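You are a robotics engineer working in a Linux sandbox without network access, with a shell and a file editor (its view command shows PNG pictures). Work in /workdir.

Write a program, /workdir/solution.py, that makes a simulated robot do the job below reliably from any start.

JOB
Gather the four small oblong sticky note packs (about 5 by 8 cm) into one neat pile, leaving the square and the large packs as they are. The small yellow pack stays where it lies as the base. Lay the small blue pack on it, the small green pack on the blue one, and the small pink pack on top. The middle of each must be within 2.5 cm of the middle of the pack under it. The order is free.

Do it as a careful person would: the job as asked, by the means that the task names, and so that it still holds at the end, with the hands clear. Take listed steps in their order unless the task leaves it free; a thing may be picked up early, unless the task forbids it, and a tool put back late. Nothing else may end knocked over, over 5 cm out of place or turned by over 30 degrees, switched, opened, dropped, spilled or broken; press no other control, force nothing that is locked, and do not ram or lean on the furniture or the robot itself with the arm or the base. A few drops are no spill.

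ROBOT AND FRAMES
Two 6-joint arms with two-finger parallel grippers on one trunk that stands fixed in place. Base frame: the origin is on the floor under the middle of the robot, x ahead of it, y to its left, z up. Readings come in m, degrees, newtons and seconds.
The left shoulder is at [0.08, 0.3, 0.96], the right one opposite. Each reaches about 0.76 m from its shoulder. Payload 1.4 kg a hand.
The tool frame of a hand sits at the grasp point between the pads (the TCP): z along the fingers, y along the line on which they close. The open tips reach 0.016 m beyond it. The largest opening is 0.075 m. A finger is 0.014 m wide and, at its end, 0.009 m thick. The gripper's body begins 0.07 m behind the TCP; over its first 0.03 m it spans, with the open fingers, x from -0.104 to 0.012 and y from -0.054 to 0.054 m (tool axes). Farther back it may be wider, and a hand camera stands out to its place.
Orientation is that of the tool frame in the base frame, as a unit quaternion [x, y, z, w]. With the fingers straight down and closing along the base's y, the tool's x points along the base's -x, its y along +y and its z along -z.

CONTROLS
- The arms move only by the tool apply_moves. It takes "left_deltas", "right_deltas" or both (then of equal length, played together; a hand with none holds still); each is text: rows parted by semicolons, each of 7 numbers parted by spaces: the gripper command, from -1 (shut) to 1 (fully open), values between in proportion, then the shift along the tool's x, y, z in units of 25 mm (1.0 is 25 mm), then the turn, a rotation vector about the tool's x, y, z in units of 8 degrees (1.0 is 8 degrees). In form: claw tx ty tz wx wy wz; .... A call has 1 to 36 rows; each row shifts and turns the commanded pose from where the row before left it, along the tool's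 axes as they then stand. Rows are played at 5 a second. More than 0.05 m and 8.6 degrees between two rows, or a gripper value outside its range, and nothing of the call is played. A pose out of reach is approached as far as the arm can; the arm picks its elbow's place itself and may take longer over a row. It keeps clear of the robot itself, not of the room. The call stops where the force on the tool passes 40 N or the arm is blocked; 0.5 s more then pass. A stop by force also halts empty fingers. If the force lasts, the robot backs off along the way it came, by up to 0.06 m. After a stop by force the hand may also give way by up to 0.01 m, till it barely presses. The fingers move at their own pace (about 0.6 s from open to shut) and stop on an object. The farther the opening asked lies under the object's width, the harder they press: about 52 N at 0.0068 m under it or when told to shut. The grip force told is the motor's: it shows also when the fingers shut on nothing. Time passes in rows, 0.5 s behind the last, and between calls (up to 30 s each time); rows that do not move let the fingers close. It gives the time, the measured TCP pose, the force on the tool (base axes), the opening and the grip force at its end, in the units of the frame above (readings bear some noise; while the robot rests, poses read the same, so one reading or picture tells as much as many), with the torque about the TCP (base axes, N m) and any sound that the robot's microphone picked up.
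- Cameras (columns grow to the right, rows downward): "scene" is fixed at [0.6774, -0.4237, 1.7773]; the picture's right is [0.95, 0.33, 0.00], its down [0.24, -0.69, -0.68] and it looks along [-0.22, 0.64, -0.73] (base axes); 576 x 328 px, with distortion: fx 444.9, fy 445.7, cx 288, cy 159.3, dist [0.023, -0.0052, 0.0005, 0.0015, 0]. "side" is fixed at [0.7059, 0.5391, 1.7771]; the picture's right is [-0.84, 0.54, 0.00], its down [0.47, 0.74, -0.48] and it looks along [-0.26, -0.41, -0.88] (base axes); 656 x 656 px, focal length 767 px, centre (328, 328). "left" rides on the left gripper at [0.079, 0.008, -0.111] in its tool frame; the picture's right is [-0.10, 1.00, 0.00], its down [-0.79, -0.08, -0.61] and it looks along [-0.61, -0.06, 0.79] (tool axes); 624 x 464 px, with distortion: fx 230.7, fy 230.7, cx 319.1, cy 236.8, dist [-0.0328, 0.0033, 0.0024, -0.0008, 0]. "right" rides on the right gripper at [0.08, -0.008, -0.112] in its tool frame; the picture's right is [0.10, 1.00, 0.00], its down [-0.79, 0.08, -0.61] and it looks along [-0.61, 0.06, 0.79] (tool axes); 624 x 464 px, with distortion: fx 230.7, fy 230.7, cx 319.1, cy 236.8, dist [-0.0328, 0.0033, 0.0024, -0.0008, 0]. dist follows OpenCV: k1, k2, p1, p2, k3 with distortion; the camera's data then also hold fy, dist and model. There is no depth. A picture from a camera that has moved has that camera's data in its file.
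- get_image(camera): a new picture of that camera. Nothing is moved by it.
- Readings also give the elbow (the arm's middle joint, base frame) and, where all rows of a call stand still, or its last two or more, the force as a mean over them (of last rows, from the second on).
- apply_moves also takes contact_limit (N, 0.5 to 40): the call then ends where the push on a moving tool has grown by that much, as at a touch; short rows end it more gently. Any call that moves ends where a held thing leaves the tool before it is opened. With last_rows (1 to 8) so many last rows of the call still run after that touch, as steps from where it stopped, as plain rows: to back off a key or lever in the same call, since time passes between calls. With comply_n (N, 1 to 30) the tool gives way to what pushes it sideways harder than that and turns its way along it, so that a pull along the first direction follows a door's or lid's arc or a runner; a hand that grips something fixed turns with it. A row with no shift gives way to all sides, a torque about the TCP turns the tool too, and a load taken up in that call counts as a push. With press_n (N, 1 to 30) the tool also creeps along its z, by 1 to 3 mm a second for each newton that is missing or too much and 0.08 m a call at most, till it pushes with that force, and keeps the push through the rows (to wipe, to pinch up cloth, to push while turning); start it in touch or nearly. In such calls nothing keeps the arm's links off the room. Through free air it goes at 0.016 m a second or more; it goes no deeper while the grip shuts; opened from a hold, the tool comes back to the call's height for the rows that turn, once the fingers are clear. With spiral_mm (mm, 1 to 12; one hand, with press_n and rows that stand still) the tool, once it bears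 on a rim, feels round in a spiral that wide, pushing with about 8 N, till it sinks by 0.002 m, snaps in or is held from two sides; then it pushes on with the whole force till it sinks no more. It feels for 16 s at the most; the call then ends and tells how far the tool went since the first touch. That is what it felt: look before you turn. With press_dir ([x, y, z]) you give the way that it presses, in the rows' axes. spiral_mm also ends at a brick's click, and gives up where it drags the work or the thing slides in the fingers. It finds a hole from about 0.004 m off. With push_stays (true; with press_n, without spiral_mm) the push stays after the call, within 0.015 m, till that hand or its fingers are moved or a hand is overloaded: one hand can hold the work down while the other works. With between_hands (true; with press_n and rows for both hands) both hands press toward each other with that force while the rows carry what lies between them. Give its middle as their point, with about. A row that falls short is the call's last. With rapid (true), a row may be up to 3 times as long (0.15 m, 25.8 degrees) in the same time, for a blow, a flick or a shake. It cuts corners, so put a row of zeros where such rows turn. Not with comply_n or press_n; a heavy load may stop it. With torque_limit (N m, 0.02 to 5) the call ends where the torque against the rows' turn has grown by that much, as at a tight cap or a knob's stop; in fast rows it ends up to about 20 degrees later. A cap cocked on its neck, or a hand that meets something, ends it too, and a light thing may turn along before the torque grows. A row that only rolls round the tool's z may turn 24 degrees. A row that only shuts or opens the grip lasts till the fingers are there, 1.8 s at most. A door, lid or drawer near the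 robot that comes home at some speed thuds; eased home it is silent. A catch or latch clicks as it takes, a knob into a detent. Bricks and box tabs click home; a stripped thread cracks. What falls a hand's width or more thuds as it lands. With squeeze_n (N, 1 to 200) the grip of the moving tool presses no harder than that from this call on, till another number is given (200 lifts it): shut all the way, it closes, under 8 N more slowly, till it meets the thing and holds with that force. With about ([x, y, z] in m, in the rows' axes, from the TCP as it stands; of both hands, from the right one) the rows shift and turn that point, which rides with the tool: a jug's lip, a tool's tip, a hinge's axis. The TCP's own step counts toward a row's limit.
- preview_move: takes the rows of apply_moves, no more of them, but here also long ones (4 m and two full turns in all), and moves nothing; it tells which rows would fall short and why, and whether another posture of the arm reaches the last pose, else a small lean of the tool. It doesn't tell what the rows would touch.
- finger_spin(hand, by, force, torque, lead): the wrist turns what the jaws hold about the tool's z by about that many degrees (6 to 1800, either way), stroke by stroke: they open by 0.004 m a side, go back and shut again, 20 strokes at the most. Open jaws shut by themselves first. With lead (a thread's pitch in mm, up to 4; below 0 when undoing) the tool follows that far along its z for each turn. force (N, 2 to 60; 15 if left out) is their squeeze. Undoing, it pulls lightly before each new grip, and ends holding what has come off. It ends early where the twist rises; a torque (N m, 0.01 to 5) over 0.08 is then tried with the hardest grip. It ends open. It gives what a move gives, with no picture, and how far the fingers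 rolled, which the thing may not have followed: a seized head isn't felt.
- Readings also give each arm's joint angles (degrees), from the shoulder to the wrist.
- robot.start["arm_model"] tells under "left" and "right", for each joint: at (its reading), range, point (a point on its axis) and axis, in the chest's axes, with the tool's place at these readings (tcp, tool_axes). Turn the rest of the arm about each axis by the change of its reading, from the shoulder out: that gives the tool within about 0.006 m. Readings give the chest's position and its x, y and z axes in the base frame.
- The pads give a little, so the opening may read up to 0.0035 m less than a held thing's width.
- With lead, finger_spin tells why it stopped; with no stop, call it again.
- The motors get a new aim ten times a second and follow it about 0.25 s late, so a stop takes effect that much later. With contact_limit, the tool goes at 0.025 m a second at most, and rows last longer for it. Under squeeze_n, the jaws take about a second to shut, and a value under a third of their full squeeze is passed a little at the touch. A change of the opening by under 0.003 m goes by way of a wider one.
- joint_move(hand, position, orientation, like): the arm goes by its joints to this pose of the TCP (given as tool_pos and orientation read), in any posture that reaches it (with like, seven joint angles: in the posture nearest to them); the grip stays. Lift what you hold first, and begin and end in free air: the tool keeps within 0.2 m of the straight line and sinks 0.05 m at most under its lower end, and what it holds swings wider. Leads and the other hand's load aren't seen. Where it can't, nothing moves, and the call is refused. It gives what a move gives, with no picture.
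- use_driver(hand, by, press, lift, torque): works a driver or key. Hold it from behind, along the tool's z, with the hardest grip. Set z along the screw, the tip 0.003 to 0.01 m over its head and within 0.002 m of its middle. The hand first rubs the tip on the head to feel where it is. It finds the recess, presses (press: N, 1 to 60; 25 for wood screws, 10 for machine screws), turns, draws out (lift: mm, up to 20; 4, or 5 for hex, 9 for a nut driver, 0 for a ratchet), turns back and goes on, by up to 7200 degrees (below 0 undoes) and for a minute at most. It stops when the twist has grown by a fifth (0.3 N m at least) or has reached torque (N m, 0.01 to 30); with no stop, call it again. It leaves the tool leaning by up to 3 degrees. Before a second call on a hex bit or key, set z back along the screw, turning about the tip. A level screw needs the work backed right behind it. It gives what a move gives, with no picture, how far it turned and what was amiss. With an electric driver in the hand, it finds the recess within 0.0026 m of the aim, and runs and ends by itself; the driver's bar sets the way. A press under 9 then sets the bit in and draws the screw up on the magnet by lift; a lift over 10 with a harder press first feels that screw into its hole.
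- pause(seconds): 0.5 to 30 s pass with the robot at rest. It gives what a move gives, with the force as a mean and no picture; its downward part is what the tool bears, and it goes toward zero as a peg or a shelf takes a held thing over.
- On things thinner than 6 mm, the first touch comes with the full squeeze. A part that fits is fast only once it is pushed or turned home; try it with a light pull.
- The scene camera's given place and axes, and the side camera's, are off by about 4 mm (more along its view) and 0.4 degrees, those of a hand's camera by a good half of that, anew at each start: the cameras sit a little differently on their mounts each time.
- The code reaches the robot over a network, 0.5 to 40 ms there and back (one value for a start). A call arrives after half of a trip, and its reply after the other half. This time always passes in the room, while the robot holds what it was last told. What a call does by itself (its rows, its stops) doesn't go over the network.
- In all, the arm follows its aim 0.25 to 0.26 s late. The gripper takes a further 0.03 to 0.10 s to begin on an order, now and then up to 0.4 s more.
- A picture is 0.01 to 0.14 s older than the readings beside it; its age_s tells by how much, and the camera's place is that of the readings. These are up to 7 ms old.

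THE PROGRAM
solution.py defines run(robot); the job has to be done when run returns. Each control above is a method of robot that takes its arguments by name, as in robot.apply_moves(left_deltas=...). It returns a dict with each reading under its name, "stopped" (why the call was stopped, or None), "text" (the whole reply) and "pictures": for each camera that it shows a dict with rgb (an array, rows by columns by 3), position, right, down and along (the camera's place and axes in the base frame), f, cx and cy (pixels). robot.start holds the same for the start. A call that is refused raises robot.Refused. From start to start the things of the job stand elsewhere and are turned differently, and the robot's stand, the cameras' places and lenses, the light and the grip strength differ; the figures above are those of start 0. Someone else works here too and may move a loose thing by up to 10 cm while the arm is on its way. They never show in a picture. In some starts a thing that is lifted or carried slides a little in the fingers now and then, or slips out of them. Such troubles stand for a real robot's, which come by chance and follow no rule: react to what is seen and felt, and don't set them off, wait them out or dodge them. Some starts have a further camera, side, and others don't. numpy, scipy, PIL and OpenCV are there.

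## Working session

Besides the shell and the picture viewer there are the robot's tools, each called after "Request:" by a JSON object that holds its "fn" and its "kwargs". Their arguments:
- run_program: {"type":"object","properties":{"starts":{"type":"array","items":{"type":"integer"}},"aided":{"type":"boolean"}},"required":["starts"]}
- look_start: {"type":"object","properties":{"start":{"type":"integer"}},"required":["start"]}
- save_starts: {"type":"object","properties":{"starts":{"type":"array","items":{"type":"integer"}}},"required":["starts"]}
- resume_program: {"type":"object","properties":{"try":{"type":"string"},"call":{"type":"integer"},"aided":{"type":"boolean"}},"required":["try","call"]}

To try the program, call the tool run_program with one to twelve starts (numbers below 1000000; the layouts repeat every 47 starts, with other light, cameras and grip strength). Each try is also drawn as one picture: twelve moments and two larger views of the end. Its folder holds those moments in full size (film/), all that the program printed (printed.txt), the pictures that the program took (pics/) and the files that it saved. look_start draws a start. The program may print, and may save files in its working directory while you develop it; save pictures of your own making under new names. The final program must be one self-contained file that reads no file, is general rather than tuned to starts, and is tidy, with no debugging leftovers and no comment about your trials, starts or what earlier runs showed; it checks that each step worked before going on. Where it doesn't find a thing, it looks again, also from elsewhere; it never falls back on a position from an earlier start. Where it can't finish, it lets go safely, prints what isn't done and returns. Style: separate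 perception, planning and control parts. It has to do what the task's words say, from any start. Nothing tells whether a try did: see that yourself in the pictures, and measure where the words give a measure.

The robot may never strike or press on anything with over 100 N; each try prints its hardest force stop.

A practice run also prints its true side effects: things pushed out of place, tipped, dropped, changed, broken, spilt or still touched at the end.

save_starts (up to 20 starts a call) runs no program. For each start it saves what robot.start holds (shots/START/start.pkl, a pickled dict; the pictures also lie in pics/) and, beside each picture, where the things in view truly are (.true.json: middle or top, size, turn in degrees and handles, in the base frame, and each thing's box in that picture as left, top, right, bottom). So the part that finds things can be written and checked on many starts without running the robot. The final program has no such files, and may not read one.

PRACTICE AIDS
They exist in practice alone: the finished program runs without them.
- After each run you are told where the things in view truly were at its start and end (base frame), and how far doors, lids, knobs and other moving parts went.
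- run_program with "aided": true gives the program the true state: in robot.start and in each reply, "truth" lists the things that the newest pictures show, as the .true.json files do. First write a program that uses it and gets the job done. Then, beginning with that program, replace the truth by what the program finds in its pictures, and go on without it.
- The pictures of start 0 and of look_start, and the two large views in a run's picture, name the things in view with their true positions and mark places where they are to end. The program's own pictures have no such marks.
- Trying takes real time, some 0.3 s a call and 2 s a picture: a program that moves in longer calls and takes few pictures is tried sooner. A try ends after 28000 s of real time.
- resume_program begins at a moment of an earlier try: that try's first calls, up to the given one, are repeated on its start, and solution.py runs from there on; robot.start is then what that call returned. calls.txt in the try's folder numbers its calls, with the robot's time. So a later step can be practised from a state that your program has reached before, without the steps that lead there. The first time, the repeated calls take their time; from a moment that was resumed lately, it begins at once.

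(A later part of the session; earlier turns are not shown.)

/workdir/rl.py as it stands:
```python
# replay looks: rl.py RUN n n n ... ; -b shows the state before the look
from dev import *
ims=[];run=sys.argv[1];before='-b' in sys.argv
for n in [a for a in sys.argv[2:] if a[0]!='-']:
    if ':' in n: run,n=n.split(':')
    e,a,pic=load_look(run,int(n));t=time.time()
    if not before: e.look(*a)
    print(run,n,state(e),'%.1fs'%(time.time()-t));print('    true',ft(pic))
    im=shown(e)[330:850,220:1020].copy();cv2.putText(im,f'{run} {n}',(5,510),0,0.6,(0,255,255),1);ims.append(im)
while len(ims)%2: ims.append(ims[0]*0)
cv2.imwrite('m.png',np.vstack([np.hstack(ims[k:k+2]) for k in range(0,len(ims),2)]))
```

Request:
{"fn": "run_program", "kwargs": {"starts": [29,30,31,32,33,34,35,37,38,40,44,16], "aided": true}}

```text
start 29: the program ran to its end; ended at 184 s after 87 calls; force stops 0; side effects: none; picture: runs/029_start29/film.png
truly, at the start (base frame, m): small sticky note pack middle [0.565, 0.18, 0.925], turned -94.0 degrees; small sticky note pack middle [0.621, 0.321, 0.925], turned -93.0 degrees; small sticky note pack middle [0.52, 0.067, 0.925], turned -88.0 degrees; small sticky note pack middle [0.525, 0.351, 0.925], turned -103.0 degrees; bottle cap middle [0.545, 0.315, 0.826], turned -87.0 degrees; bottle cap middle [0.545, 0.251, 0.826], turned -91.0 degrees; bottle cap middle [0.545, 0.188, 0.826], turned -89.0 degrees; bottle cap middle [0.597, 0.208, 0.826], turned -90.0 degrees; rice wine bottle middle [0.545, 0.315, 0.731], turned -87.0 degrees; rice wine bottle middle [0.545, 0.251, 0.731], turned -91.0 degrees; bottle cap middle [0.545, 0.124, 0.826], turned -94.0 degrees; rice wine bottle middle [0.545, 0.188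, 0.731], turned -89.0 degrees; bottle cap middle [0.597, 0.143, 0.826], turned -86.0 degrees; lid middle [0.56, 0.435, 0.722], turned -100.0 degrees; extra large sticky note pack middle [0.585, 0.486, 0.925], turned -73.0 degrees; large sticky note pack middle [0.577, 0.51, 0.935], turned -82.0 degrees
truly, at the end (base frame, m): small sticky note pack middle [0.626, 0.322, 0.935], turned 54.0 degrees; small sticky note pack middle [0.622, 0.321, 0.925], turned -93.0 degrees; small sticky note pack middle [0.625, 0.319, 0.945], turned 50.0 degrees; small sticky note pack middle [0.624, 0.322, 0.956], turned -129.0 degrees; extra large sticky note pack middle [0.585, 0.486, 0.925], turned -73.0 degrees; large sticky note pack middle [0.577, 0.51, 0.935], turned -82.0 degrees; bottle cap middle [0.545, 0.251, 0.826], turned -91.0 degrees; large sticky note pack middle [0.737, 0.344, 0.925], turned -84.0 degrees; bottle cap middle [0.545, 0.188, 0.826], turned -89.0 degrees; bottle cap middle [0.597, 0.208, 0.826], turned -90.0 degrees; large sticky note pack middle [0.743, 0.229, 0.935], turned -90.0 degrees; large sticky note pack middle [0.738, 0.222, 0.925], turned -85.0 degrees; square sticky note pack middle [0.691, 0.5, 0.925], turned -105.0 degrees; face mask pouch middle [0.586, -0.238, 1.003], turned -94.0 degrees; bottle cap middle [0.597, 0.143, 0.826], turned -86.0 degrees; face mask pouch middle [0.593, -0.346, 1.001], turned -98.0 degrees
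The four small packs are piled: yellow, blue, green, pink.

start 30: the program ran to its end; ended at 218 s after 127 calls; force stops 0; side effects: none; picture: runs/029_start30/film.png
truly, at the start (base frame, m): small sticky note pack middle [0.651, 0.233, 0.925], turned -45.0 degrees; small sticky note pack middle [0.689, 0.357, 0.925], turned 83.0 degrees; small sticky note pack middle [0.592, 0.037, 0.925], turned -75.0 degrees; small sticky note pack middle [0.594, 0.385, 0.925], turned -90.0 degrees; bottle cap middle [0.595, 0.238, 0.826], turned -89.0 degrees; bottle cap middle [0.595, 0.174, 0.826], turned -94.0 degrees; bottle cap middle [0.647, 0.258, 0.826], turned -90.0 degrees; face mask pouch middle [0.643, -0.296, 1.001], turned -98.0 degrees; rice wine bottle middle [0.595, 0.301, 0.731], turned -91.0 degrees; rice wine bottle middle [0.595, 0.238, 0.731], turned -89.0 degrees; rice wine bottle middle [0.595, 0.365, 0.731], turned -87.0 degrees; bottle cap middle [0.647, 0.193, 0.826], turned -86.0 degrees; face mask pouch middle [0.636, -0.188, 1.003], turned -94.0 degrees; bottle cap middle [0.595, 0.111, 0.826], turned -85.0 degrees; rice wine bottle middle [0.595, 0.174, 0.731], turned -94.0 degrees; rice wine bottle middle [0.647, 0.258, 0.731], turned -90.0 degrees
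truly, at the end (base frame, m): small sticky note pack middle [0.688, 0.357, 0.935], turned 13.0 degrees; small sticky note pack middle [0.689, 0.357, 0.925], turned 83.0 degrees; small sticky note pack middle [0.687, 0.356, 0.945], turned 13.0 degrees; small sticky note pack middle [0.688, 0.359, 0.956], turned -172.0 degrees; face mask pouch middle [0.643, -0.296, 1.001], turned -98.0 degrees; bottle cap middle [0.595, 0.238, 0.826], turned -89.0 degrees; extra large sticky note pack middle [0.635, 0.536, 0.925], turned -73.0 degrees; large sticky note pack middle [0.627, 0.56, 0.935], turned -82.0 degrees; face mask pouch middle [0.636, -0.188, 1.003], turned -94.0 degrees; bottle cap middle [0.647, 0.258, 0.826], turned -90.0 degrees; bottle cap middle [0.595, 0.174, 0.826], turned -94.0 degrees; bottle cap middle [0.647, 0.193, 0.826], turned -86.0 degrees; large sticky note pack middle [0.787, 0.394, 0.925], turned -84.0 degrees; large sticky note pack middle [0.793, 0.279, 0.935], turned -90.0 degrees; large sticky note pack middle [0.788, 0.272, 0.925], turned -85.0 degrees; arm sleeve pack middle [0.66, -0.426, 1.016], turned -92.0 degrees
The four small packs are piled: yellow, blue, green, pink.

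start 31: the program ran to its end; ended at 434 s after 221 calls; force stops 0; side effects: none; picture: runs/029_start31/film.png
truly, at the start (base frame, m): small sticky note pack middle [0.476, 0.198, 0.925], turned 177.0 degrees; small sticky note pack middle [0.592, 0.332, 0.925], turned -82.0 degrees; small sticky note pack middle [0.51, 0.098, 0.925], turned -39.0 degrees; small sticky note pack middle [0.484, 0.324, 0.925], turned 67.0 degrees; bottle cap middle [0.495, 0.315, 0.826], turned -87.0 degrees; bottle cap middle [0.495, 0.251, 0.826], turned -91.0 degrees; bottle cap middle [0.495, 0.188, 0.826], turned -89.0 degrees; face mask pouch middle [0.536, -0.238, 1.003], turned -94.0 degrees; face mask pouch middle [0.543, -0.346, 1.001], turned -98.0 degrees; rice wine bottle middle [0.495, 0.315, 0.731], turned -87.0 degrees; rice wine bottle middle [0.495, 0.251, 0.731], turned -91.0 degrees; bottle cap middle [0.495, 0.124, 0.826], turned -94.0 degrees; bottle cap middle [0.547, 0.208, 0.826], turned -90.0 degrees; rice wine bottle middle [0.495, 0.188, 0.731], turned -89.0 degrees; lid middle [0.51, 0.435, 0.722], turned -100.0 degrees; bottle cap middle [0.547, 0.143, 0.826], turned -86.0 degrees
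truly, at the end (base frame, m): small sticky note pack middle [0.543, 0.279, 0.93], turned 151.0 degrees; small sticky note pack middle [0.592, 0.333, 0.925], turned -82.0 degrees; small sticky note pack middle [0.51, 0.098, 0.925], turned -39.0 degrees; small sticky note pack middle [0.484, 0.324, 0.925], turned 67.0 degrees; bottle cap middle [0.495, 0.251, 0.826], turned -91.0 degrees; bottle cap middle [0.495, 0.188, 0.826], turned -89.0 degrees; face mask pouch middle [0.536, -0.238, 1.003], turned -94.0 degrees; face mask pouch middle [0.543, -0.346, 1.001], turned -98.0 degrees; bottle cap middle [0.495, 0.315, 0.826], turned -87.0 degrees; bottle cap middle [0.495, 0.124, 0.826], turned -94.0 degrees; bottle cap middle [0.547, 0.208, 0.826], turned -90.0 degrees; bottle cap middle [0.547, 0.143, 0.826], turned -86.0 degrees; face mask pouch middle [0.587, -0.221, 0.998], turned -92.0 degrees; bottle cap middle [0.495, 0.061, 0.826], turned -85.0 degrees; bottle cap middle [0.495, -0.066, 0.826], turned -86.0 degrees; bottle cap middle [0.547, 0.079, 0.826], turned -90.0 degrees
Not finished (too many tries). Not on the pile: blue, green, pink.

start 32: the program ran to its end; ended at 207 s after 100 calls; force stops 0; side effects: none; picture: runs/029_start32/film.png
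truly, at the start (base frame, m): small sticky note pack middle [0.551, 0.226, 0.925], turned 177.0 degrees; small sticky note pack middle [0.642, 0.382, 0.925], turned -82.0 degrees; small sticky note pack middle [0.577, 0.135, 0.925], turned 140.0 degrees; small sticky note pack middle [0.524, 0.405, 0.925], turned 92.0 degrees; bottle cap middle [0.545, 0.301, 0.826], turned -91.0 degrees; bottle cap middle [0.545, 0.365, 0.826], turned -87.0 degrees; bottle cap middle [0.545, 0.238, 0.826], turned -89.0 degrees; bottle cap middle [0.545, 0.174, 0.826], turned -94.0 degrees; bottle cap middle [0.597, 0.258, 0.826], turned -90.0 degrees; rice wine bottle middle [0.545, 0.301, 0.731], turned -91.0 degrees; bottle cap middle [0.597, 0.193, 0.826], turned -86.0 degrees; rice wine bottle middle [0.545, 0.365, 0.731], turned -87.0 degrees; rice wine bottle middle [0.545, 0.238, 0.731], turned -89.0 degrees; bottle cap middle [0.545, 0.111, 0.826], turned -85.0 degrees; rice wine bottle middle [0.545, 0.174, 0.731], turned -94.0 degrees; rice wine bottle middle [0.597, 0.258, 0.731], turned -90.0 degrees
truly, at the end (base frame, m): small sticky note pack middle [0.648, 0.383, 0.935], turned 145.0 degrees; small sticky note pack middle [0.643, 0.382, 0.925], turned -82.0 degrees; small sticky note pack middle [0.651, 0.382, 0.945], turned 148.0 degrees; small sticky note pack middle [0.647, 0.381, 0.956], turned -25.0 degrees; extra large sticky note pack middle [0.585, 0.536, 0.925], turned -73.0 degrees; large sticky note pack middle [0.577, 0.56, 0.935], turned -82.0 degrees; bottle cap middle [0.545, 0.301, 0.826], turned -91.0 degrees; large sticky note pack middle [0.737, 0.394, 0.925], turned -84.0 degrees; bottle cap middle [0.545, 0.238, 0.826], turned -89.0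 degrees; bottle cap middle [0.597, 0.258, 0.826], turned -90.0 degrees; large sticky note pack middle [0.743, 0.279, 0.935], turned -90.0 degrees; large sticky note pack middle [0.738, 0.272, 0.925], turned -85.0 degrees; face mask pouch middle [0.593, -0.296, 1.001], turned -98.0 degrees; square sticky note pack middle [0.691, 0.55, 0.925], turned -105.0 degrees; bottle cap middle [0.597, 0.193, 0.826], turned -86.0 degrees; bottle cap middle [0.545, 0.174, 0.826], turned -94.0 degrees
The four small packs are piled: yellow, blue, green, pink.

start 33: the program ran to its end; ended at 206 s after 98 calls; force stops 0; side effects: none; picture: runs/029_start33/film.png
truly, at the start (base frame, m): small sticky note pack middle [0.532, 0.186, 0.925], turned 87.0 degrees; small sticky note pack middle [0.592, 0.332, 0.925], turned -82.0 degrees; small sticky note pack middle [0.483, 0.013, 0.925], turned 58.0 degrees; small sticky note pack middle [0.494, 0.335, 0.925], turned -90.0 degrees; bottle cap middle [0.495, 0.315, 0.826], turned -87.0 degrees; bottle cap middle [0.495, 0.251, 0.826], turned -91.0 degrees; bottle cap middle [0.495, 0.188, 0.826], turned -89.0 degrees; face mask pouch middle [0.536, -0.238, 1.003], turned -94.0 degrees; face mask pouch middle [0.543, -0.346, 1.001], turned -98.0 degrees; rice wine bottle middle [0.495, 0.315, 0.731], turned -87.0 degrees; rice wine bottle middle [0.495, 0.251, 0.731], turned -91.0 degrees; bottle cap middle [0.495, 0.124, 0.826], turned -94.0 degrees; bottle cap middle [0.547, 0.208, 0.826], turned -90.0 degrees; rice wine bottle middle [0.495, 0.188, 0.731], turned -89.0 degrees; bottle cap middle [0.547, 0.143, 0.826], turned -86.0 degrees; lid middle [0.51, 0.435, 0.722], turned -100.0 degrees
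truly, at the end (base frame, m): small sticky note pack middle [0.599, 0.33, 0.935], turned 125.0 degrees; small sticky note pack middle [0.593, 0.332, 0.925], turned -82.0 degrees; small sticky note pack middle [0.599, 0.331, 0.945], turned -56.0 degrees; small sticky note pack middle [0.604, 0.333, 0.956], turned 132.0 degrees; extra large sticky note pack middle [0.535, 0.486, 0.925], turned -73.0 degrees; large sticky note pack middle [0.527, 0.51, 0.935], turned -82.0 degrees; large sticky note pack middle [0.687, 0.344, 0.925], turned -84.0 degrees; large sticky note pack middle [0.693, 0.229, 0.935], turned -90.0 degrees; large sticky note pack middle [0.688, 0.222, 0.925], turned -85.0 degrees; face mask pouch middle [0.536, -0.238, 1.003], turned -94.0 degrees; face mask pouch middle [0.543, -0.346, 1.001], turned -98.0 degrees; square sticky note pack middle [0.641, 0.5, 0.925], turned -105.0 degrees; bottle cap middle [0.547, 0.208, 0.826], turned -90.0 degrees; bottle cap middle [0.495, 0.188, 0.826], turned -89.0 degrees; face mask pouch middle [0.587, -0.221, 0.998], turned -92.0 degrees; bottle cap middle [0.547, 0.143, 0.826], turned -86.0 degrees
The four small packs are piled: yellow, blue, green, pink.

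start 34: the program ran to its end; ended at 195 s after 92 calls; force stops 0; side effects: none; picture: runs/029_start34/film.png
truly, at the start (base frame, m): small sticky note pack middle [0.524, 0.197, 0.925], turned -7.0 degrees; small sticky note pack middle [0.58, 0.322, 0.925], turned 93.0 degrees; small sticky note pack middle [0.495, 0.085, 0.925], turned 84.0 degrees; small sticky note pack middle [0.494, 0.335, 0.925], turned -90.0 degrees; bottle cap middle [0.495, 0.315, 0.826], turned -87.0 degrees; bottle cap middle [0.495, 0.251, 0.826], turned -91.0 degrees; bottle cap middle [0.495, 0.188, 0.826], turned -89.0 degrees; face mask pouch middle [0.536, -0.238, 1.003], turned -94.0 degrees; face mask pouch middle [0.543, -0.346, 1.001], turned -98.0 degrees; rice wine bottle middle [0.495, 0.315, 0.731], turned -87.0 degrees; rice wine bottle middle [0.495, 0.251, 0.731], turned -91.0 degrees; bottle cap middle [0.495, 0.124, 0.826], turned -94.0 degrees; bottle cap middle [0.547, 0.208, 0.826], turned -90.0 degrees; rice wine bottle middle [0.495, 0.188, 0.731], turned -89.0 degrees; bottle cap middle [0.547, 0.143, 0.826], turned -86.0 degrees; extra large sticky note pack middle [0.535, 0.486, 0.925], turned -73.0 degrees
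truly, at the end (base frame, m): small sticky note pack middle [0.577, 0.322, 0.935], turned -64.0 degrees; small sticky note pack middle [0.58, 0.322, 0.925], turned 93.0 degrees; small sticky note pack middle [0.58, 0.32, 0.945], turned 116.0 degrees; small sticky note pack middle [0.58, 0.324, 0.956], turned 119.0 degrees; extra large sticky note pack middle [0.535, 0.486, 0.925], turned -73.0 degrees; large sticky note pack middle [0.527, 0.51, 0.935], turned -82.0 degrees; large sticky note pack middle [0.687, 0.344, 0.925], turned -84.0 degrees; bottle cap middle [0.495, 0.251, 0.826], turned -91.0 degrees; large sticky note pack middle [0.693, 0.229, 0.935], turned -90.0 degrees; face mask pouch middle [0.536, -0.238, 1.003], turned -94.0 degrees; face mask pouch middle [0.543, -0.346, 1.001], turned -98.0 degrees; large sticky note pack middle [0.688, 0.222, 0.925], turned -85.0 degrees; bottle cap middle [0.547, 0.208, 0.826], turned -90.0 degrees; bottle cap middle [0.495, 0.188, 0.826], turned -89.0 degrees; square sticky note pack middle [0.641, 0.5, 0.925], turned -105.0 degrees; bottle cap middle [0.547, 0.143, 0.826], turned -86.0 degrees
The four small packs are piled: yellow, blue, green, pink.

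start 35: the program ran to its end; ended at 208 s after 148 calls; force stops 0; side effects: none; picture: runs/029_start35/film.png
truly, at the start (base frame, m): small sticky note pack middle [0.511, 0.175, 0.925], turned -159.0 degrees; small sticky note pack middle [0.573, 0.34, 0.925], turned 47.0 degrees; small sticky note pack middle [0.482, 0.064, 0.925], turned -178.0 degrees; small sticky note pack middle [0.477, 0.32, 0.925], turned 96.0 degrees; bottle cap middle [0.495, 0.315, 0.826], turned -87.0 degrees; bottle cap middle [0.495, 0.251, 0.826], turned -91.0 degrees; bottle cap middle [0.495, 0.188, 0.826], turned -89.0 degrees; face mask pouch middle [0.536, -0.238, 1.003], turned -94.0 degrees; face mask pouch middle [0.543, -0.346, 1.001], turned -98.0 degrees; rice wine bottle middle [0.495, 0.315, 0.731], turned -87.0 degrees; rice wine bottle middle [0.495, 0.251, 0.731], turned -91.0 degrees; bottle cap middle [0.495, 0.124, 0.826], turned -94.0 degrees; bottle cap middle [0.547, 0.208, 0.826], turned -90.0 degrees; rice wine bottle middle [0.495, 0.188, 0.731], turned -89.0 degrees; bottle cap middle [0.547, 0.143, 0.826], turned -86.0 degrees; face mask pouch middle [0.587, -0.221, 0.998], turned -92.0 degrees
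truly, at the end (base frame, m): small sticky note pack middle [0.569, 0.342, 0.935], turned -133.0 degrees; small sticky note pack middle [0.573, 0.34, 0.925], turned 47.0 degrees; small sticky note pack middle [0.569, 0.342, 0.945], turned -133.0 degrees; small sticky note pack middle [0.572, 0.34, 0.956], turned 48.0 degrees; extra large sticky note pack middle [0.535, 0.486, 0.925], turned -73.0 degrees; large sticky note pack middle [0.527, 0.51, 0.935], turned -82.0 degrees; large sticky note pack middle [0.687, 0.344, 0.925], turned -84.0 degrees; face mask pouch middle [0.536, -0.238, 1.003], turned -94.0 degrees; face mask pouch middle [0.543, -0.346, 1.001], turned -98.0 degrees; large sticky note pack middle [0.693, 0.229, 0.935], turned -90.0 degrees; square sticky note pack middle [0.641, 0.5, 0.925], turned -105.0 degrees; large sticky note pack middle [0.688, 0.222, 0.925], turned -85.0 degrees; bottle cap middle [0.547, 0.208, 0.826], turned -90.0 degrees; bottle cap middle [0.495, 0.188, 0.826], turned -89.0 degrees; face mask pouch middle [0.587, -0.221, 0.998], turned -92.0 degrees; bottle cap middle [0.547, 0.143, 0.826], turned -86.0 degrees
The four small packs are piled: yellow, blue, green, pink.

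start 37: the program ran to its end; ended at 236 s after 113 calls; force stops 0; side effects: none; picture: runs/029_start37/film.png
truly, at the start (base frame, m): small sticky note pack middle [0.59, 0.195, 0.925], turned -161.0 degrees; small sticky note pack middle [0.692, 0.332, 0.925], turned -82.0 degrees; small sticky note pack middle [0.647, 0.097, 0.925], turned -14.0 degrees; small sticky note pack middle [0.594, 0.335, 0.925], turned -90.0 degrees; bottle cap middle [0.595, 0.315, 0.826], turned -87.0 degrees; bottle cap middle [0.595, 0.251, 0.826], turned -91.0 degrees; bottle cap middle [0.595, 0.188, 0.826], turned -89.0 degrees; face mask pouch middle [0.636, -0.238, 1.003], turned -94.0 degrees; face mask pouch middle [0.643, -0.346, 1.001], turned -98.0 degrees; rice wine bottle middle [0.595, 0.315, 0.731], turned -87.0 degrees; rice wine bottle middle [0.595, 0.251, 0.731], turned -91.0 degrees; bottle cap middle [0.595, 0.124, 0.826], turned -94.0 degrees; bottle cap middle [0.647, 0.208, 0.826], turned -90.0 degrees; rice wine bottle middle [0.595, 0.188, 0.731], turned -89.0 degrees; lid middle [0.61, 0.435, 0.722], turned -100.0 degrees; bottle cap middle [0.647, 0.143, 0.826], turned -86.0 degrees
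truly, at the end (base frame, m): small sticky note pack middle [0.7, 0.336, 0.935], turned 165.0 degrees; small sticky note pack middle [0.692, 0.332, 0.925], turned -82.0 degrees; small sticky note pack middle [0.697, 0.335, 0.945], turned -2.0 degrees; small sticky note pack middle [0.7, 0.338, 0.956], turned 177.0 degrees; extra large sticky note pack middle [0.635, 0.486, 0.925], turned -73.0 degrees; large sticky note pack middle [0.627, 0.51, 0.935], turned -82.0 degrees; bottle cap middle [0.595, 0.251, 0.826], turned -91.0 degrees; face mask pouch middle [0.636, -0.238, 1.003], turned -94.0 degrees; face mask pouch middle [0.643, -0.346, 1.001], turned -98.0 degrees; bottle cap middle [0.595, 0.188, 0.826], turned -89.0 degrees; bottle cap middle [0.647, 0.208, 0.826], turned -90.0 degrees; large sticky note pack middle [0.787, 0.344, 0.925], turned -84.0 degrees; face mask pouch middle [0.687, -0.221, 0.998], turned -92.0 degrees; bottle cap middle [0.595, -0.066, 0.826], turned -86.0 degrees; bottle cap middle [0.595, 0.124, 0.826], turned -94.0 degrees; square sticky note pack middle [0.741, 0.5, 0.925], turned -105.0 degrees
The four small packs are piled: yellow, blue, green, pink.

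start 38: the program ran to its end; ended at 246 s after 113 calls; force stops 0; side effects: none; picture: runs/029_start38/film.png
truly, at the start (base frame, m): small sticky note pack middle [0.623, 0.171, 0.925], turned -157.0 degrees; small sticky note pack middle [0.692, 0.332, 0.925], turned -82.0 degrees; small sticky note pack middle [0.575, 0.018, 0.925], turned 84.0 degrees; small sticky note pack middle [0.594, 0.335, 0.925], turned -90.0 degrees; bottle cap middle [0.595, 0.315, 0.826], turned -87.0 degrees; bottle cap middle [0.595, 0.251, 0.826], turned -91.0 degrees; bottle cap middle [0.595, 0.188, 0.826], turned -89.0 degrees; face mask pouch middle [0.636, -0.238, 1.003], turned -94.0 degrees; face mask pouch middle [0.643, -0.346, 1.001], turned -98.0 degrees; rice wine bottle middle [0.595, 0.315, 0.731], turned -87.0 degrees; rice wine bottle middle [0.595, 0.251, 0.731], turned -91.0 degrees; bottle cap middle [0.595, 0.124, 0.826], turned -94.0 degrees; bottle cap middle [0.647, 0.208, 0.826], turned -90.0 degrees; rice wine bottle middle [0.595, 0.188, 0.731], turned -89.0 degrees; lid middle [0.61, 0.435, 0.722], turned -100.0 degrees; bottle cap middle [0.647, 0.143, 0.826], turned -86.0 degrees
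truly, at the end (base frame, m): small sticky note pack middle [0.7, 0.332, 0.935], turned 170.0 degrees; small sticky note pack middle [0.692, 0.333, 0.925], turned -82.0 degrees; small sticky note pack middle [0.703, 0.334, 0.945], turned -179.0 degrees; small sticky note pack middle [0.699, 0.336, 0.956], turned -178.0 degrees; extra large sticky note pack middle [0.635, 0.486, 0.925], turned -73.0 degrees; large sticky note pack middle [0.627, 0.51, 0.935], turned -82.0 degrees; face mask pouch middle [0.636, -0.238, 1.003], turned -94.0 degrees; face mask pouch middle [0.643, -0.346, 1.001], turned -98.0 degrees; bottle cap middle [0.595, 0.188, 0.826], turned -89.0 degrees; bottle cap middle [0.647, 0.208, 0.826], turned -90.0 degrees; large sticky note pack middle [0.787, 0.344, 0.925], turned -84.0 degrees; face mask pouch middle [0.687, -0.221, 0.998], turned -92.0 degrees; bottle cap middle [0.595, 0.124, 0.826], turned -94.0 degrees; bottle cap middle [0.595, -0.066, 0.826], turned -86.0 degrees; large sticky note pack middle [0.793, 0.229, 0.935], turned -90.0 degrees; bottle cap middle [0.647, 0.143, 0.826], turned -86.0 degrees
The four small packs are piled: yellow, blue, green, pink.

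start 40: the program ran to its end; ended at 178 s after 92 calls; force stops 0; side effects: none; picture: runs/029_start40/film.png
truly, at the start (base frame, m): small sticky note pack middle [0.544, 0.181, 0.925], turned -69.0 degrees; small sticky note pack middle [0.592, 0.332, 0.925], turned -82.0 degrees; small sticky note pack middle [0.531, 0.084, 0.925], turned -16.0 degrees; small sticky note pack middle [0.496, 0.336, 0.925], turned -16.0 degrees; bottle cap middle [0.495, 0.315, 0.826], turned -87.0 degrees; bottle cap middle [0.495, 0.251, 0.826], turned -91.0 degrees; bottle cap middle [0.495, 0.188, 0.826], turned -89.0 degrees; face mask pouch middle [0.536, -0.238, 1.003], turned -94.0 degrees; face mask pouch middle [0.543, -0.346, 1.001], turned -98.0 degrees; rice wine bottle middle [0.495, 0.315, 0.731], turned -87.0 degrees; rice wine bottle middle [0.495, 0.251, 0.731], turned -91.0 degrees; bottle cap middle [0.547, 0.208, 0.826], turned -90.0 degrees; bottle cap middle [0.495, 0.124, 0.826], turned -94.0 degrees; rice wine bottle middle [0.495, 0.188, 0.731], turned -89.0 degrees; bottle cap middle [0.547, 0.143, 0.826], turned -86.0 degrees; extra large sticky note pack middle [0.535, 0.486, 0.925], turned -73.0 degrees
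truly, at the end (base frame, m): small sticky note pack middle [0.597, 0.331, 0.935], turned -56.0 degrees; small sticky note pack middle [0.592, 0.333, 0.925], turned -82.0 degrees; small sticky note pack middle [0.595, 0.336, 0.945], turned -53.0 degrees; small sticky note pack middle [0.595, 0.33, 0.956], turned -52.0 degrees; extra large sticky note pack middle [0.535, 0.486, 0.925], turned -73.0 degrees; large sticky note pack middle [0.527, 0.51, 0.935], turned -82.0 degrees; large sticky note pack middle [0.687, 0.344, 0.925], turned -84.0 degrees; large sticky note pack middle [0.693, 0.229, 0.935], turned -90.0 degrees; large sticky note pack middle [0.688, 0.222, 0.925], turned -85.0 degrees; bottle cap middle [0.495, 0.251, 0.826], turned -91.0 degrees; face mask pouch middle [0.536, -0.238, 1.003], turned -94.0 degrees; face mask pouch middle [0.543, -0.346, 1.001], turned -98.0 degrees; square sticky note pack middle [0.641, 0.5, 0.925], turned -105.0 degrees; bottle cap middle [0.547, 0.208, 0.826], turned -90.0 degrees; bottle cap middle [0.495, 0.188, 0.826], turned -89.0 degrees; face mask pouch middle [0.587, -0.221, 0.998], turned -92.0 degrees
The four small packs are piled: yellow, blue, green, pink.

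start 44: the program ran to its end; ended at 103 s after 51 calls; force stops 0; side effects: none; picture: runs/029_start44/film.png
truly, at the start (base frame, m): small sticky note pack middle [0.642, 0.183, 0.925], turned 83.0 degrees; small sticky note pack middle [0.692, 0.332, 0.925], turned -82.0 degrees; small sticky note pack middle [0.587, 0.036, 0.925], turned 83.0 degrees; small sticky note pack middle [0.589, 0.33, 0.925], turned 38.0 degrees; bottle cap middle [0.595, 0.251, 0.826], turned -91.0 degrees; bottle cap middle [0.595, 0.188, 0.826], turned -89.0 degrees; face mask pouch middle [0.636, -0.238, 1.003], turned -94.0 degrees; face mask pouch middle [0.643, -0.346, 1.001], turned -98.0 degrees; rice wine bottle middle [0.595, 0.315, 0.731], turned -87.0 degrees; rice wine bottle middle [0.595, 0.251, 0.731], turned -91.0 degrees; bottle cap middle [0.595, 0.124, 0.826], turned -94.0 degrees; bottle cap middle [0.647, 0.208, 0.826], turned -90.0 degrees; rice wine bottle middle [0.595, 0.188, 0.731], turned -89.0 degrees; lid middle [0.61, 0.435, 0.722], turned -100.0 degrees; bottle cap middle [0.647, 0.143, 0.826], turned -86.0 degrees; extra large sticky note pack middle [0.635, 0.486, 0.925], turned -73.0 degrees
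truly, at the end (base frame, m): small sticky note pack middle [0.714, 0.325, 0.935], turned -179.0 degrees; small sticky note pack middle [0.692, 0.332, 0.925], turned -82.0 degrees; small sticky note pack middle [0.587, 0.036, 0.925], turned 83.0 degrees; small sticky note pack middle [0.589, 0.33, 0.925], turned 38.0 degrees; bottle cap middle [0.595, 0.188, 0.826], turned -89.0 degrees; bottle cap middle [0.595, 0.251, 0.826], turned -91.0 degrees; face mask pouch middle [0.636, -0.238, 1.003], turned -94.0 degrees; face mask pouch middle [0.643, -0.346, 1.001], turned -98.0 degrees; bottle cap middle [0.595, 0.124, 0.826], turned -94.0 degrees; bottle cap middle [0.647, 0.208, 0.826], turned -90.0 degrees; bottle cap middle [0.647, 0.143, 0.826], turned -86.0 degrees; bottle cap middle [0.595, 0.061, 0.826], turned -85.0 degrees; face mask pouch middle [0.687, -0.221, 0.998], turned -92.0 degrees; bottle cap middle [0.595, -0.066, 0.826], turned -86.0 degrees; bottle cap middle [0.647, 0.079, 0.826], turned -90.0 degrees; large sticky note pack middle [0.788, 0.222, 0.925], turned -85.0 degrees
Not finished (the small blue pack can't be grasped or pushed). Not on the pile: blue, green, pink.

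start 16: the program ran to its end; ended at 162 s after 92 calls; force stops 0; side effects: none; picture: runs/029_start16/film.png
truly, at the start (base frame, m): small sticky note pack middle [0.562, 0.25, 0.925], turned 64.0 degrees; small sticky note pack middle [0.64, 0.394, 0.925], turned 105.0 degrees; small sticky note pack middle [0.587, 0.141, 0.925], turned 32.0 degrees; small sticky note pack middle [0.527, 0.407, 0.925], turned -178.0 degrees; bottle cap middle [0.545, 0.301, 0.826], turned -91.0 degrees; bottle cap middle [0.545, 0.365, 0.826], turned -87.0 degrees; bottle cap middle [0.545, 0.238, 0.826], turned -89.0 degrees; bottle cap middle [0.545, 0.174, 0.826], turned -94.0 degrees; bottle cap middle [0.597, 0.258, 0.826], turned -90.0 degrees; rice wine bottle middle [0.545, 0.301, 0.731], turned -91.0 degrees; bottle cap middle [0.597, 0.193, 0.826], turned -86.0 degrees; rice wine bottle middle [0.545, 0.365, 0.731], turned -87.0 degrees; rice wine bottle middle [0.545, 0.238, 0.731], turned -89.0 degrees; bottle cap middle [0.545, 0.111, 0.826], turned -85.0 degrees; rice wine bottle middle [0.545, 0.174, 0.731], turned -94.0 degrees; rice wine bottle middle [0.597, 0.258, 0.731], turned -90.0 degrees
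truly, at the end (base frame, m): small sticky note pack middle [0.636, 0.395, 0.935], turned -23.0 degrees; small sticky note pack middle [0.64, 0.394, 0.925], turned 105.0 degrees; small sticky note pack middle [0.633, 0.394, 0.945], turned -21.0 degrees; small sticky note pack middle [0.636, 0.397, 0.956], turned 161.0 degrees; extra large sticky note pack middle [0.585, 0.536, 0.925], turned -73.0 degrees; large sticky note pack middle [0.577, 0.56, 0.935], turned -82.0 degrees; large sticky note pack middle [0.737, 0.394, 0.925], turned -84.0 degrees; bottle cap middle [0.545, 0.238, 0.826], turned -89.0 degrees; bottle cap middle [0.597, 0.258, 0.826], turned -90.0 degrees; large sticky note pack middle [0.743, 0.279, 0.935], turned -90.0 degrees; large sticky note pack middle [0.738, 0.272, 0.925], turned -85.0 degrees; square sticky note pack middle [0.691, 0.55, 0.925], turned -105.0 degrees; face mask pouch middle [0.593, -0.296, 1.001], turned -98.0 degrees; bottle cap middle [0.597, 0.193, 0.826], turned -86.0 degrees; bottle cap middle [0.545, 0.174, 0.826], turned -94.0 degrees; face mask pouch middle [0.586, -0.188, 1.003], turned -94.0 degrees
The four small packs are piled: yellow, blue, green, pink.
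```

```bash
cd /workdir && python sm.py 029 | cut -c1-200; grep -v '^        [.~]' runs/029_start31/dbg.txt | head -30 | cut -c1-230; echo; sed -n '/== place/,$p' runs/029_start44/dbg.txt | cut -c1-230
```

```text
029_start16 S lag -14..6 | 4/10 3/10 4/11 y0 |  Sc kb pl i kg pl i kp pl i i L
029_start29 S lag -10..4 | 4/10 3/10 3/11 y1 |  Sc kb pl i kg pl i kp pl i i L
029_start30 S lag -16..7 | 1/10 1/10 3/11 y0 |  Sc kb pl i kg pl i? SEEK PUSHp PUSHp kp pl i i L
029_start31 S lag -15..5 | 73/5 184/-5 227/0 y1 |  Sc kb pl SLIP i kb SEEK kb SEEK? kb SEEK kb SEEK kb SEEK kb SEEK kb SEEK kb SEEK kb SEEK kb SEEK kb SEEK kb SEEK kb SEEK kb SEEK? kb SEEK kb SEEK kb 
029_start32 S lag -18..8 | 5/10 3/10 4/11 y1 |  Sc kb pl i kg pl i kp pl SHORT SHORT SHORT i i L
029_start33 S lag -20..2 | 6/10 1/10 5/11 y1 |  Sc kb pl i kg pl i kp pl i i L
029_start34 S lag -12..5 | 3/10 4/10 4/11 y0 |  Sc kb pl i kg pl i kp pl i i L
029_start35 S lag -16..6 | 4/10 0/10 4/11 y0 |  Sc kb pl i kg pl SLIP i kg pl SLIP i kg pl i kp pl SLIP i kp pl i i L
029_start37 S lag -14..8 | 9/10 3/10 4/11 y0 |  Sc kb pl i kg pl i PUSHp kp pl i i L
029_start38 S lag -14..8 | 8/10 4/10 4/11 y1 |  Sc kb pl i PUSHg kg pl i kp pl i i L
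029_start40 S lag -12..7 | 5/10 5/10 6/11 y1 |  Sc kb pl i kg pl i kp pl i i L
029_start44 S lag -14..7 | 23/10 316/-10 294/0 y0 |  Sc PUSHb kb pl i PUSHb L
start b[476 198 0 y-3 l0] y[592 332 0 y-82 l0] g[510 98 0 y-39 l0] p[484 324 0 y67 l0] ['scene', 'right', 'left', 'side']
== survey
    chart 0.9318 mount [ 0.3 -3.3  0. ] ('0.9257', 'y[597 342 0 y-82 l0] b[477 207 0 y-3 l0] g[512 106 0 y-38 l0] p[482 333 0 y67 l0]') 30.2s
   plan_grasp -> ((477 207 1.5 h-5 t44) 0.0750) 0.2s
== pick b[477 207 0 y-3 l0] (477 207 1.5 h-5 t44) 0.0750
    look 1 at (473 205 61.4 h-5 t44) off [-4.   2.7 15.7] [-1.2 -4.5  0.4] y[597 342 0 y-82 l0] b[476 206 0 y-3 l0] g[513 105 0 y-38 l0] p[482 334 0 y67 l0]   8.0s
       true b[476 198 0 y-3 l0] y[592 332 0 y-82 l0] g[510 98 0 y-39 l0] p[484 324 0 y67 l0]
    look 2 at (476 207 38.2 h-5 t44) off [-3.9  3.3 16.2] [-1.2 -4.3  0.4] y[597 342 0 y-82 l0] b[476 207 0 y-3 l0] g[513 105 0 y-39 l0] p[482 334 0 y67 l0]   6.6s
       true b[476 198 0 y-3 l0] y[592 332 0 y-82 l0] g[510 98 0 y-39 l0] p[484 324 0 y67 l0]
     lower (476 207 1.5 h-5 t44) at (476 207 0.2 h-5 t45) gap 75.0 sl 118 t39
     set_opening 0.0000 at (476 208 -0.9 h-5 t44) gap 52.5 sl 118 t40
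== place .
    STOPPED stopped in row 9 (left hand): the held thing left the tool; the commanded pose is now the measured one (549 290 46.7 h-31 t44) 0.0 [4.7, 0.9, 1.4]
== inspect b[549 290 48 y-31 l0]
    look 3 None at (506 298 60.8 h-1 t35) off [-1.5  9.9 13.3] [-0.6 -4.2  0.3] y[597 342 0 y-82 l0] g[513 104 0 y-39 l0] p[482 334 0 y67 l0] b[552 290 0 y-39 l0]   8.9s
       true b[543 279 5 y-29 l11] y[592 333 0 y-82 l0] g[510 98 0 y-39 l0] p[484 324 0 y67 l0]
   plan_grasp -> ((539 300 1.5 h-23 t44) 0.0750) 0.1s
== pick b[552 290 0 y-39 l0] (539 300 1.5 h-23 t44) 0.0750
    look 4 at (537 297 60.8 h-22 t45) off [-3.2  8.3 15. ] [-0.  -4.1  0.3] y[597 342 0 y-82 l0] g[513 104 0 y-39 l0] p[482 334 0 y67 l0] b[552 290 0 y-39 l0]?   4.9s
       true b[543 279 5 y-29 l11] y[592 333 0 y-82 l0] g[510 98 0 y-39 l0] p[484 324 0 y67 l0]
== seek
    look 5 at (411 240 116.2 h-10 t29) off [ 0.7  7.4 10.8] [-1.  -4.4  0.3] y[597 342 0 y-82 l0] g[513 105 0 y-39 l0] p[482 334 0 y67 l0] b[552 290 0 y-37 l0]   5.9s
       true b[543 279 5 y-29 l11] y[592 333 0 y-82 l0] g[510 98 0 y-39 l0] p[484 324 0 y67 l0]
   plan_grasp -> ((540 300 1.5 h-21 t44) 0.0750) 0.1s
== pick b[552 290 0 y-37 l0] (540 300 1.5 h-21 t44) 0.0750
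    look 6 at (533 298 57.6 h-20 t43) off [-3.1  8.  14.7] [ 0.  -4.2  0.3] y[597 342 0 y-81 l0] g[513 104 0 y-39 l0] p[482 334 0 y67 l0] b[552 290 0 y-37 l0]?   6.2s
       true b[543 279 5 y-29 l11] y[592 333 0 y-82 l0] g[510 98 0 y-39 l0] p[484 324 0 y67 l0]
== seek
    look 7 at (410 242 116.5 h-9 t29) off [ 0.7  7.2 10.2] [-1.  -4.5  0.3] y[597 342 0 y-81 l0] g[512 106 0 y-39 l0] p[482 333 0 y67 l0] LOST ['blue']  4.1s
       true b[543 279 5 y-29 l11] y[592 333 0 y-82 l0] g[510 98 0 y-39 l0] p[484 324 0 y67 l0]

== place .
        . 15 (585 209 62.3 h-68 t48) aim-read [ 1.3  0.1 -7.2] F [-13.4  -2.1  -4.8]
        . 28 (680 321 63.0 h-3 t48) aim-read [ 2.1 -1.1 -7.6] F [-10.7  -1.   -3.7]
        ~ 1.1s [ 0.2 -0.6  0.4]
    look 6 at (675 318 61.3 h-4 t47) off [-13.4  -6.2  -7. ] [ 2.2  4.4 -1.6] y[698 319 10 y-2 l14] g[578 41 -0 y83 l0]? p[577 332 -0 y38 l0]?  held b[696 317 59 y-3 l3] 5.5s
       true b[713 321 57 y-2 l1] y[692 332 0 y-82 l0] g[587 36 0 y83 l0] p[589 330 0 y38 l0]
        . 8 (675 320 28.8 h-1 t46) aim-read [ 1.4 -0.4  7. ] F [12.4  1.4  1.8]
        . 1 (676 319 25.5 h-1 t46) aim-read [ 1.5 -0.5  5.5] F [7.8 0.5 1.5]
     lower (677 319 25.0 h-0 t47) at (676 319 25.5 h-1 t46) gap 52.3 sl 6 t88
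        . 1 (677 320 25.3 h-0 t46) aim-read [ 0.4 -1.2  5.8] F [-8.5 -0.6 -2.5]
     set_opening 0.0750 at (677 320 25.3 h-0 t46) gap 74.9 sl 7 t89
== inspect b[697 319 20 y-0 l0] blue
        . 9 (676 321 63.8 h-0 t47) aim-read [  1.1  -1.2 -10.2] F [-14.5  -1.5  -5. ]
        . 6 (610 318 70.9 h1 t35) aim-read [-2.9 -1.1  2.6] F [11.3  1.4  3.1]
        ~ 1.2s [ 0.   0.  -0.2]
    look 7 blue at (614 323 68.1 h2 t35) off [-9.7 -0.8 -9.6] [ 1.2  3.9 -0.7] y[698 319 10 y-1 l14] g[578 41 -0 y83 l0]? p[577 333 -0 y38 l0] b[685 311 18 y89 l11]   7.5s
       true b[714 325 10 y1 l0] y[692 332 0 y-82 l0] g[587 36 0 y83 l0] p[589 330 0 y38 l0]
   plan_grasp -> None 0.1s
== push b[685 311 18 y89 l11]
   plan_push -> None 2.6s
== leave
        . 19 (490 214 122.4 h-11 t29) aim-read [-0.9 -1.4 -2.4] F [-7.3  1.3 -5.5]
```

```bash
cd /workdir && grep -A1 'look [45] ' runs/029_start44/dbg.txt | cut -c1-230; python rl.py 029_start31 3 4 5 029_start44:6 029_start44:7 029_start44:5
```

```text
    look 4 at (586 206 67.3 h-68 t49) off [-7.6 -4.2 -5.5] [ 1.   3.1 -0.9] y[698 319 10 y-2 l14]? g[578 41 -0 y83 l0] p[577 332 -0 y38 l0]? b[587 194 0 y-86 l0]   5.1s
       true b[595 195 0 y-87 l0] y[692 332 0 y-82 l0] g[587 36 0 y83 l0] p[589 330 0 y38 l0]
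--
    look 5 at (584 210 25.1 h-68 t48) off [-8.1 -3.7 -5.1] [ 1.1  2.9 -1. ] y[698 319 10 y-2 l14] g[578 41 -0 y83 l0] p[577 332 -0 y38 l0]? b[587 193 0 y-86 l0]   3.6s
       true b[595 195 0 y-87 l0] y[692 332 0 y-82 l0] g[587 36 0 y83 l0] p[589 330 0 y38 l0]
029_start31 3 tip [506. 298.  61.] y[597 342 0 y-82 l0] g[513 104 0 y-39 l0] p[482 334 0 y67 l0] b[552 290 0 y-39 l0] 3.4s
    true b[543 279 5 y-29 l11] y[592 333 0 y-82 l0] g[510 98 0 y-39 l0] p[484 324 0 y67 l0]
029_start31 4 tip [537. 297.  61.] y[597 342 0 y-82 l0] g[513 104 0 y-39 l0] p[482 334 0 y67 l0] b[552 290 0 y-39 l0]? 3.2s
    true b[543 279 5 y-29 l11] y[592 333 0 y-82 l0] g[510 98 0 y-39 l0] p[484 324 0 y67 l0]
029_start31 5 tip [411. 240. 116.] y[597 342 0 y-82 l0] g[513 105 0 y-39 l0] p[482 334 0 y67 l0] b[552 290 0 y-37 l0] 2.9s
    true b[543 279 5 y-29 l11] y[592 333 0 y-82 l0] g[510 98 0 y-39 l0] p[484 324 0 y67 l0]
029_start44 6 tip [675. 318.  61.] y[698 319 10 y-2 l14] g[578 41 -0 y83 l0]? p[577 332 -0 y38 l0]? held b[696 317 59 y-3 l3] 1.3s
    true b[713 321 57 y-2 l1] y[692 332 0 y-82 l0] g[587 36 0 y83 l0] p[589 330 0 y38 l0]
029_start44 7 tip [614. 323.  68.] y[698 319 10 y-1 l14] g[578 41 -0 y83 l0]? p[577 333 -0 y38 l0] b[685 311 18 y89 l11] 2.8s
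    true b[714 325 10 y1 l0] y[692 332 0 y-82 l0] g[587 36 0 y83 l0] p[589 330 0 y38 l0]
029_start44 5 tip [584. 210.  25.] y[698 319 10 y-2 l14] g[578 41 -0 y83 l0] p[577 332 -0 y38 l0]? b[587 193 0 y-86 l0] 1.0s
    true b[595 195 0 y-87 l0] y[692 332 0 y-82 l0] g[587 36 0 y83 l0] p[589 330 0 y38 l0]
```

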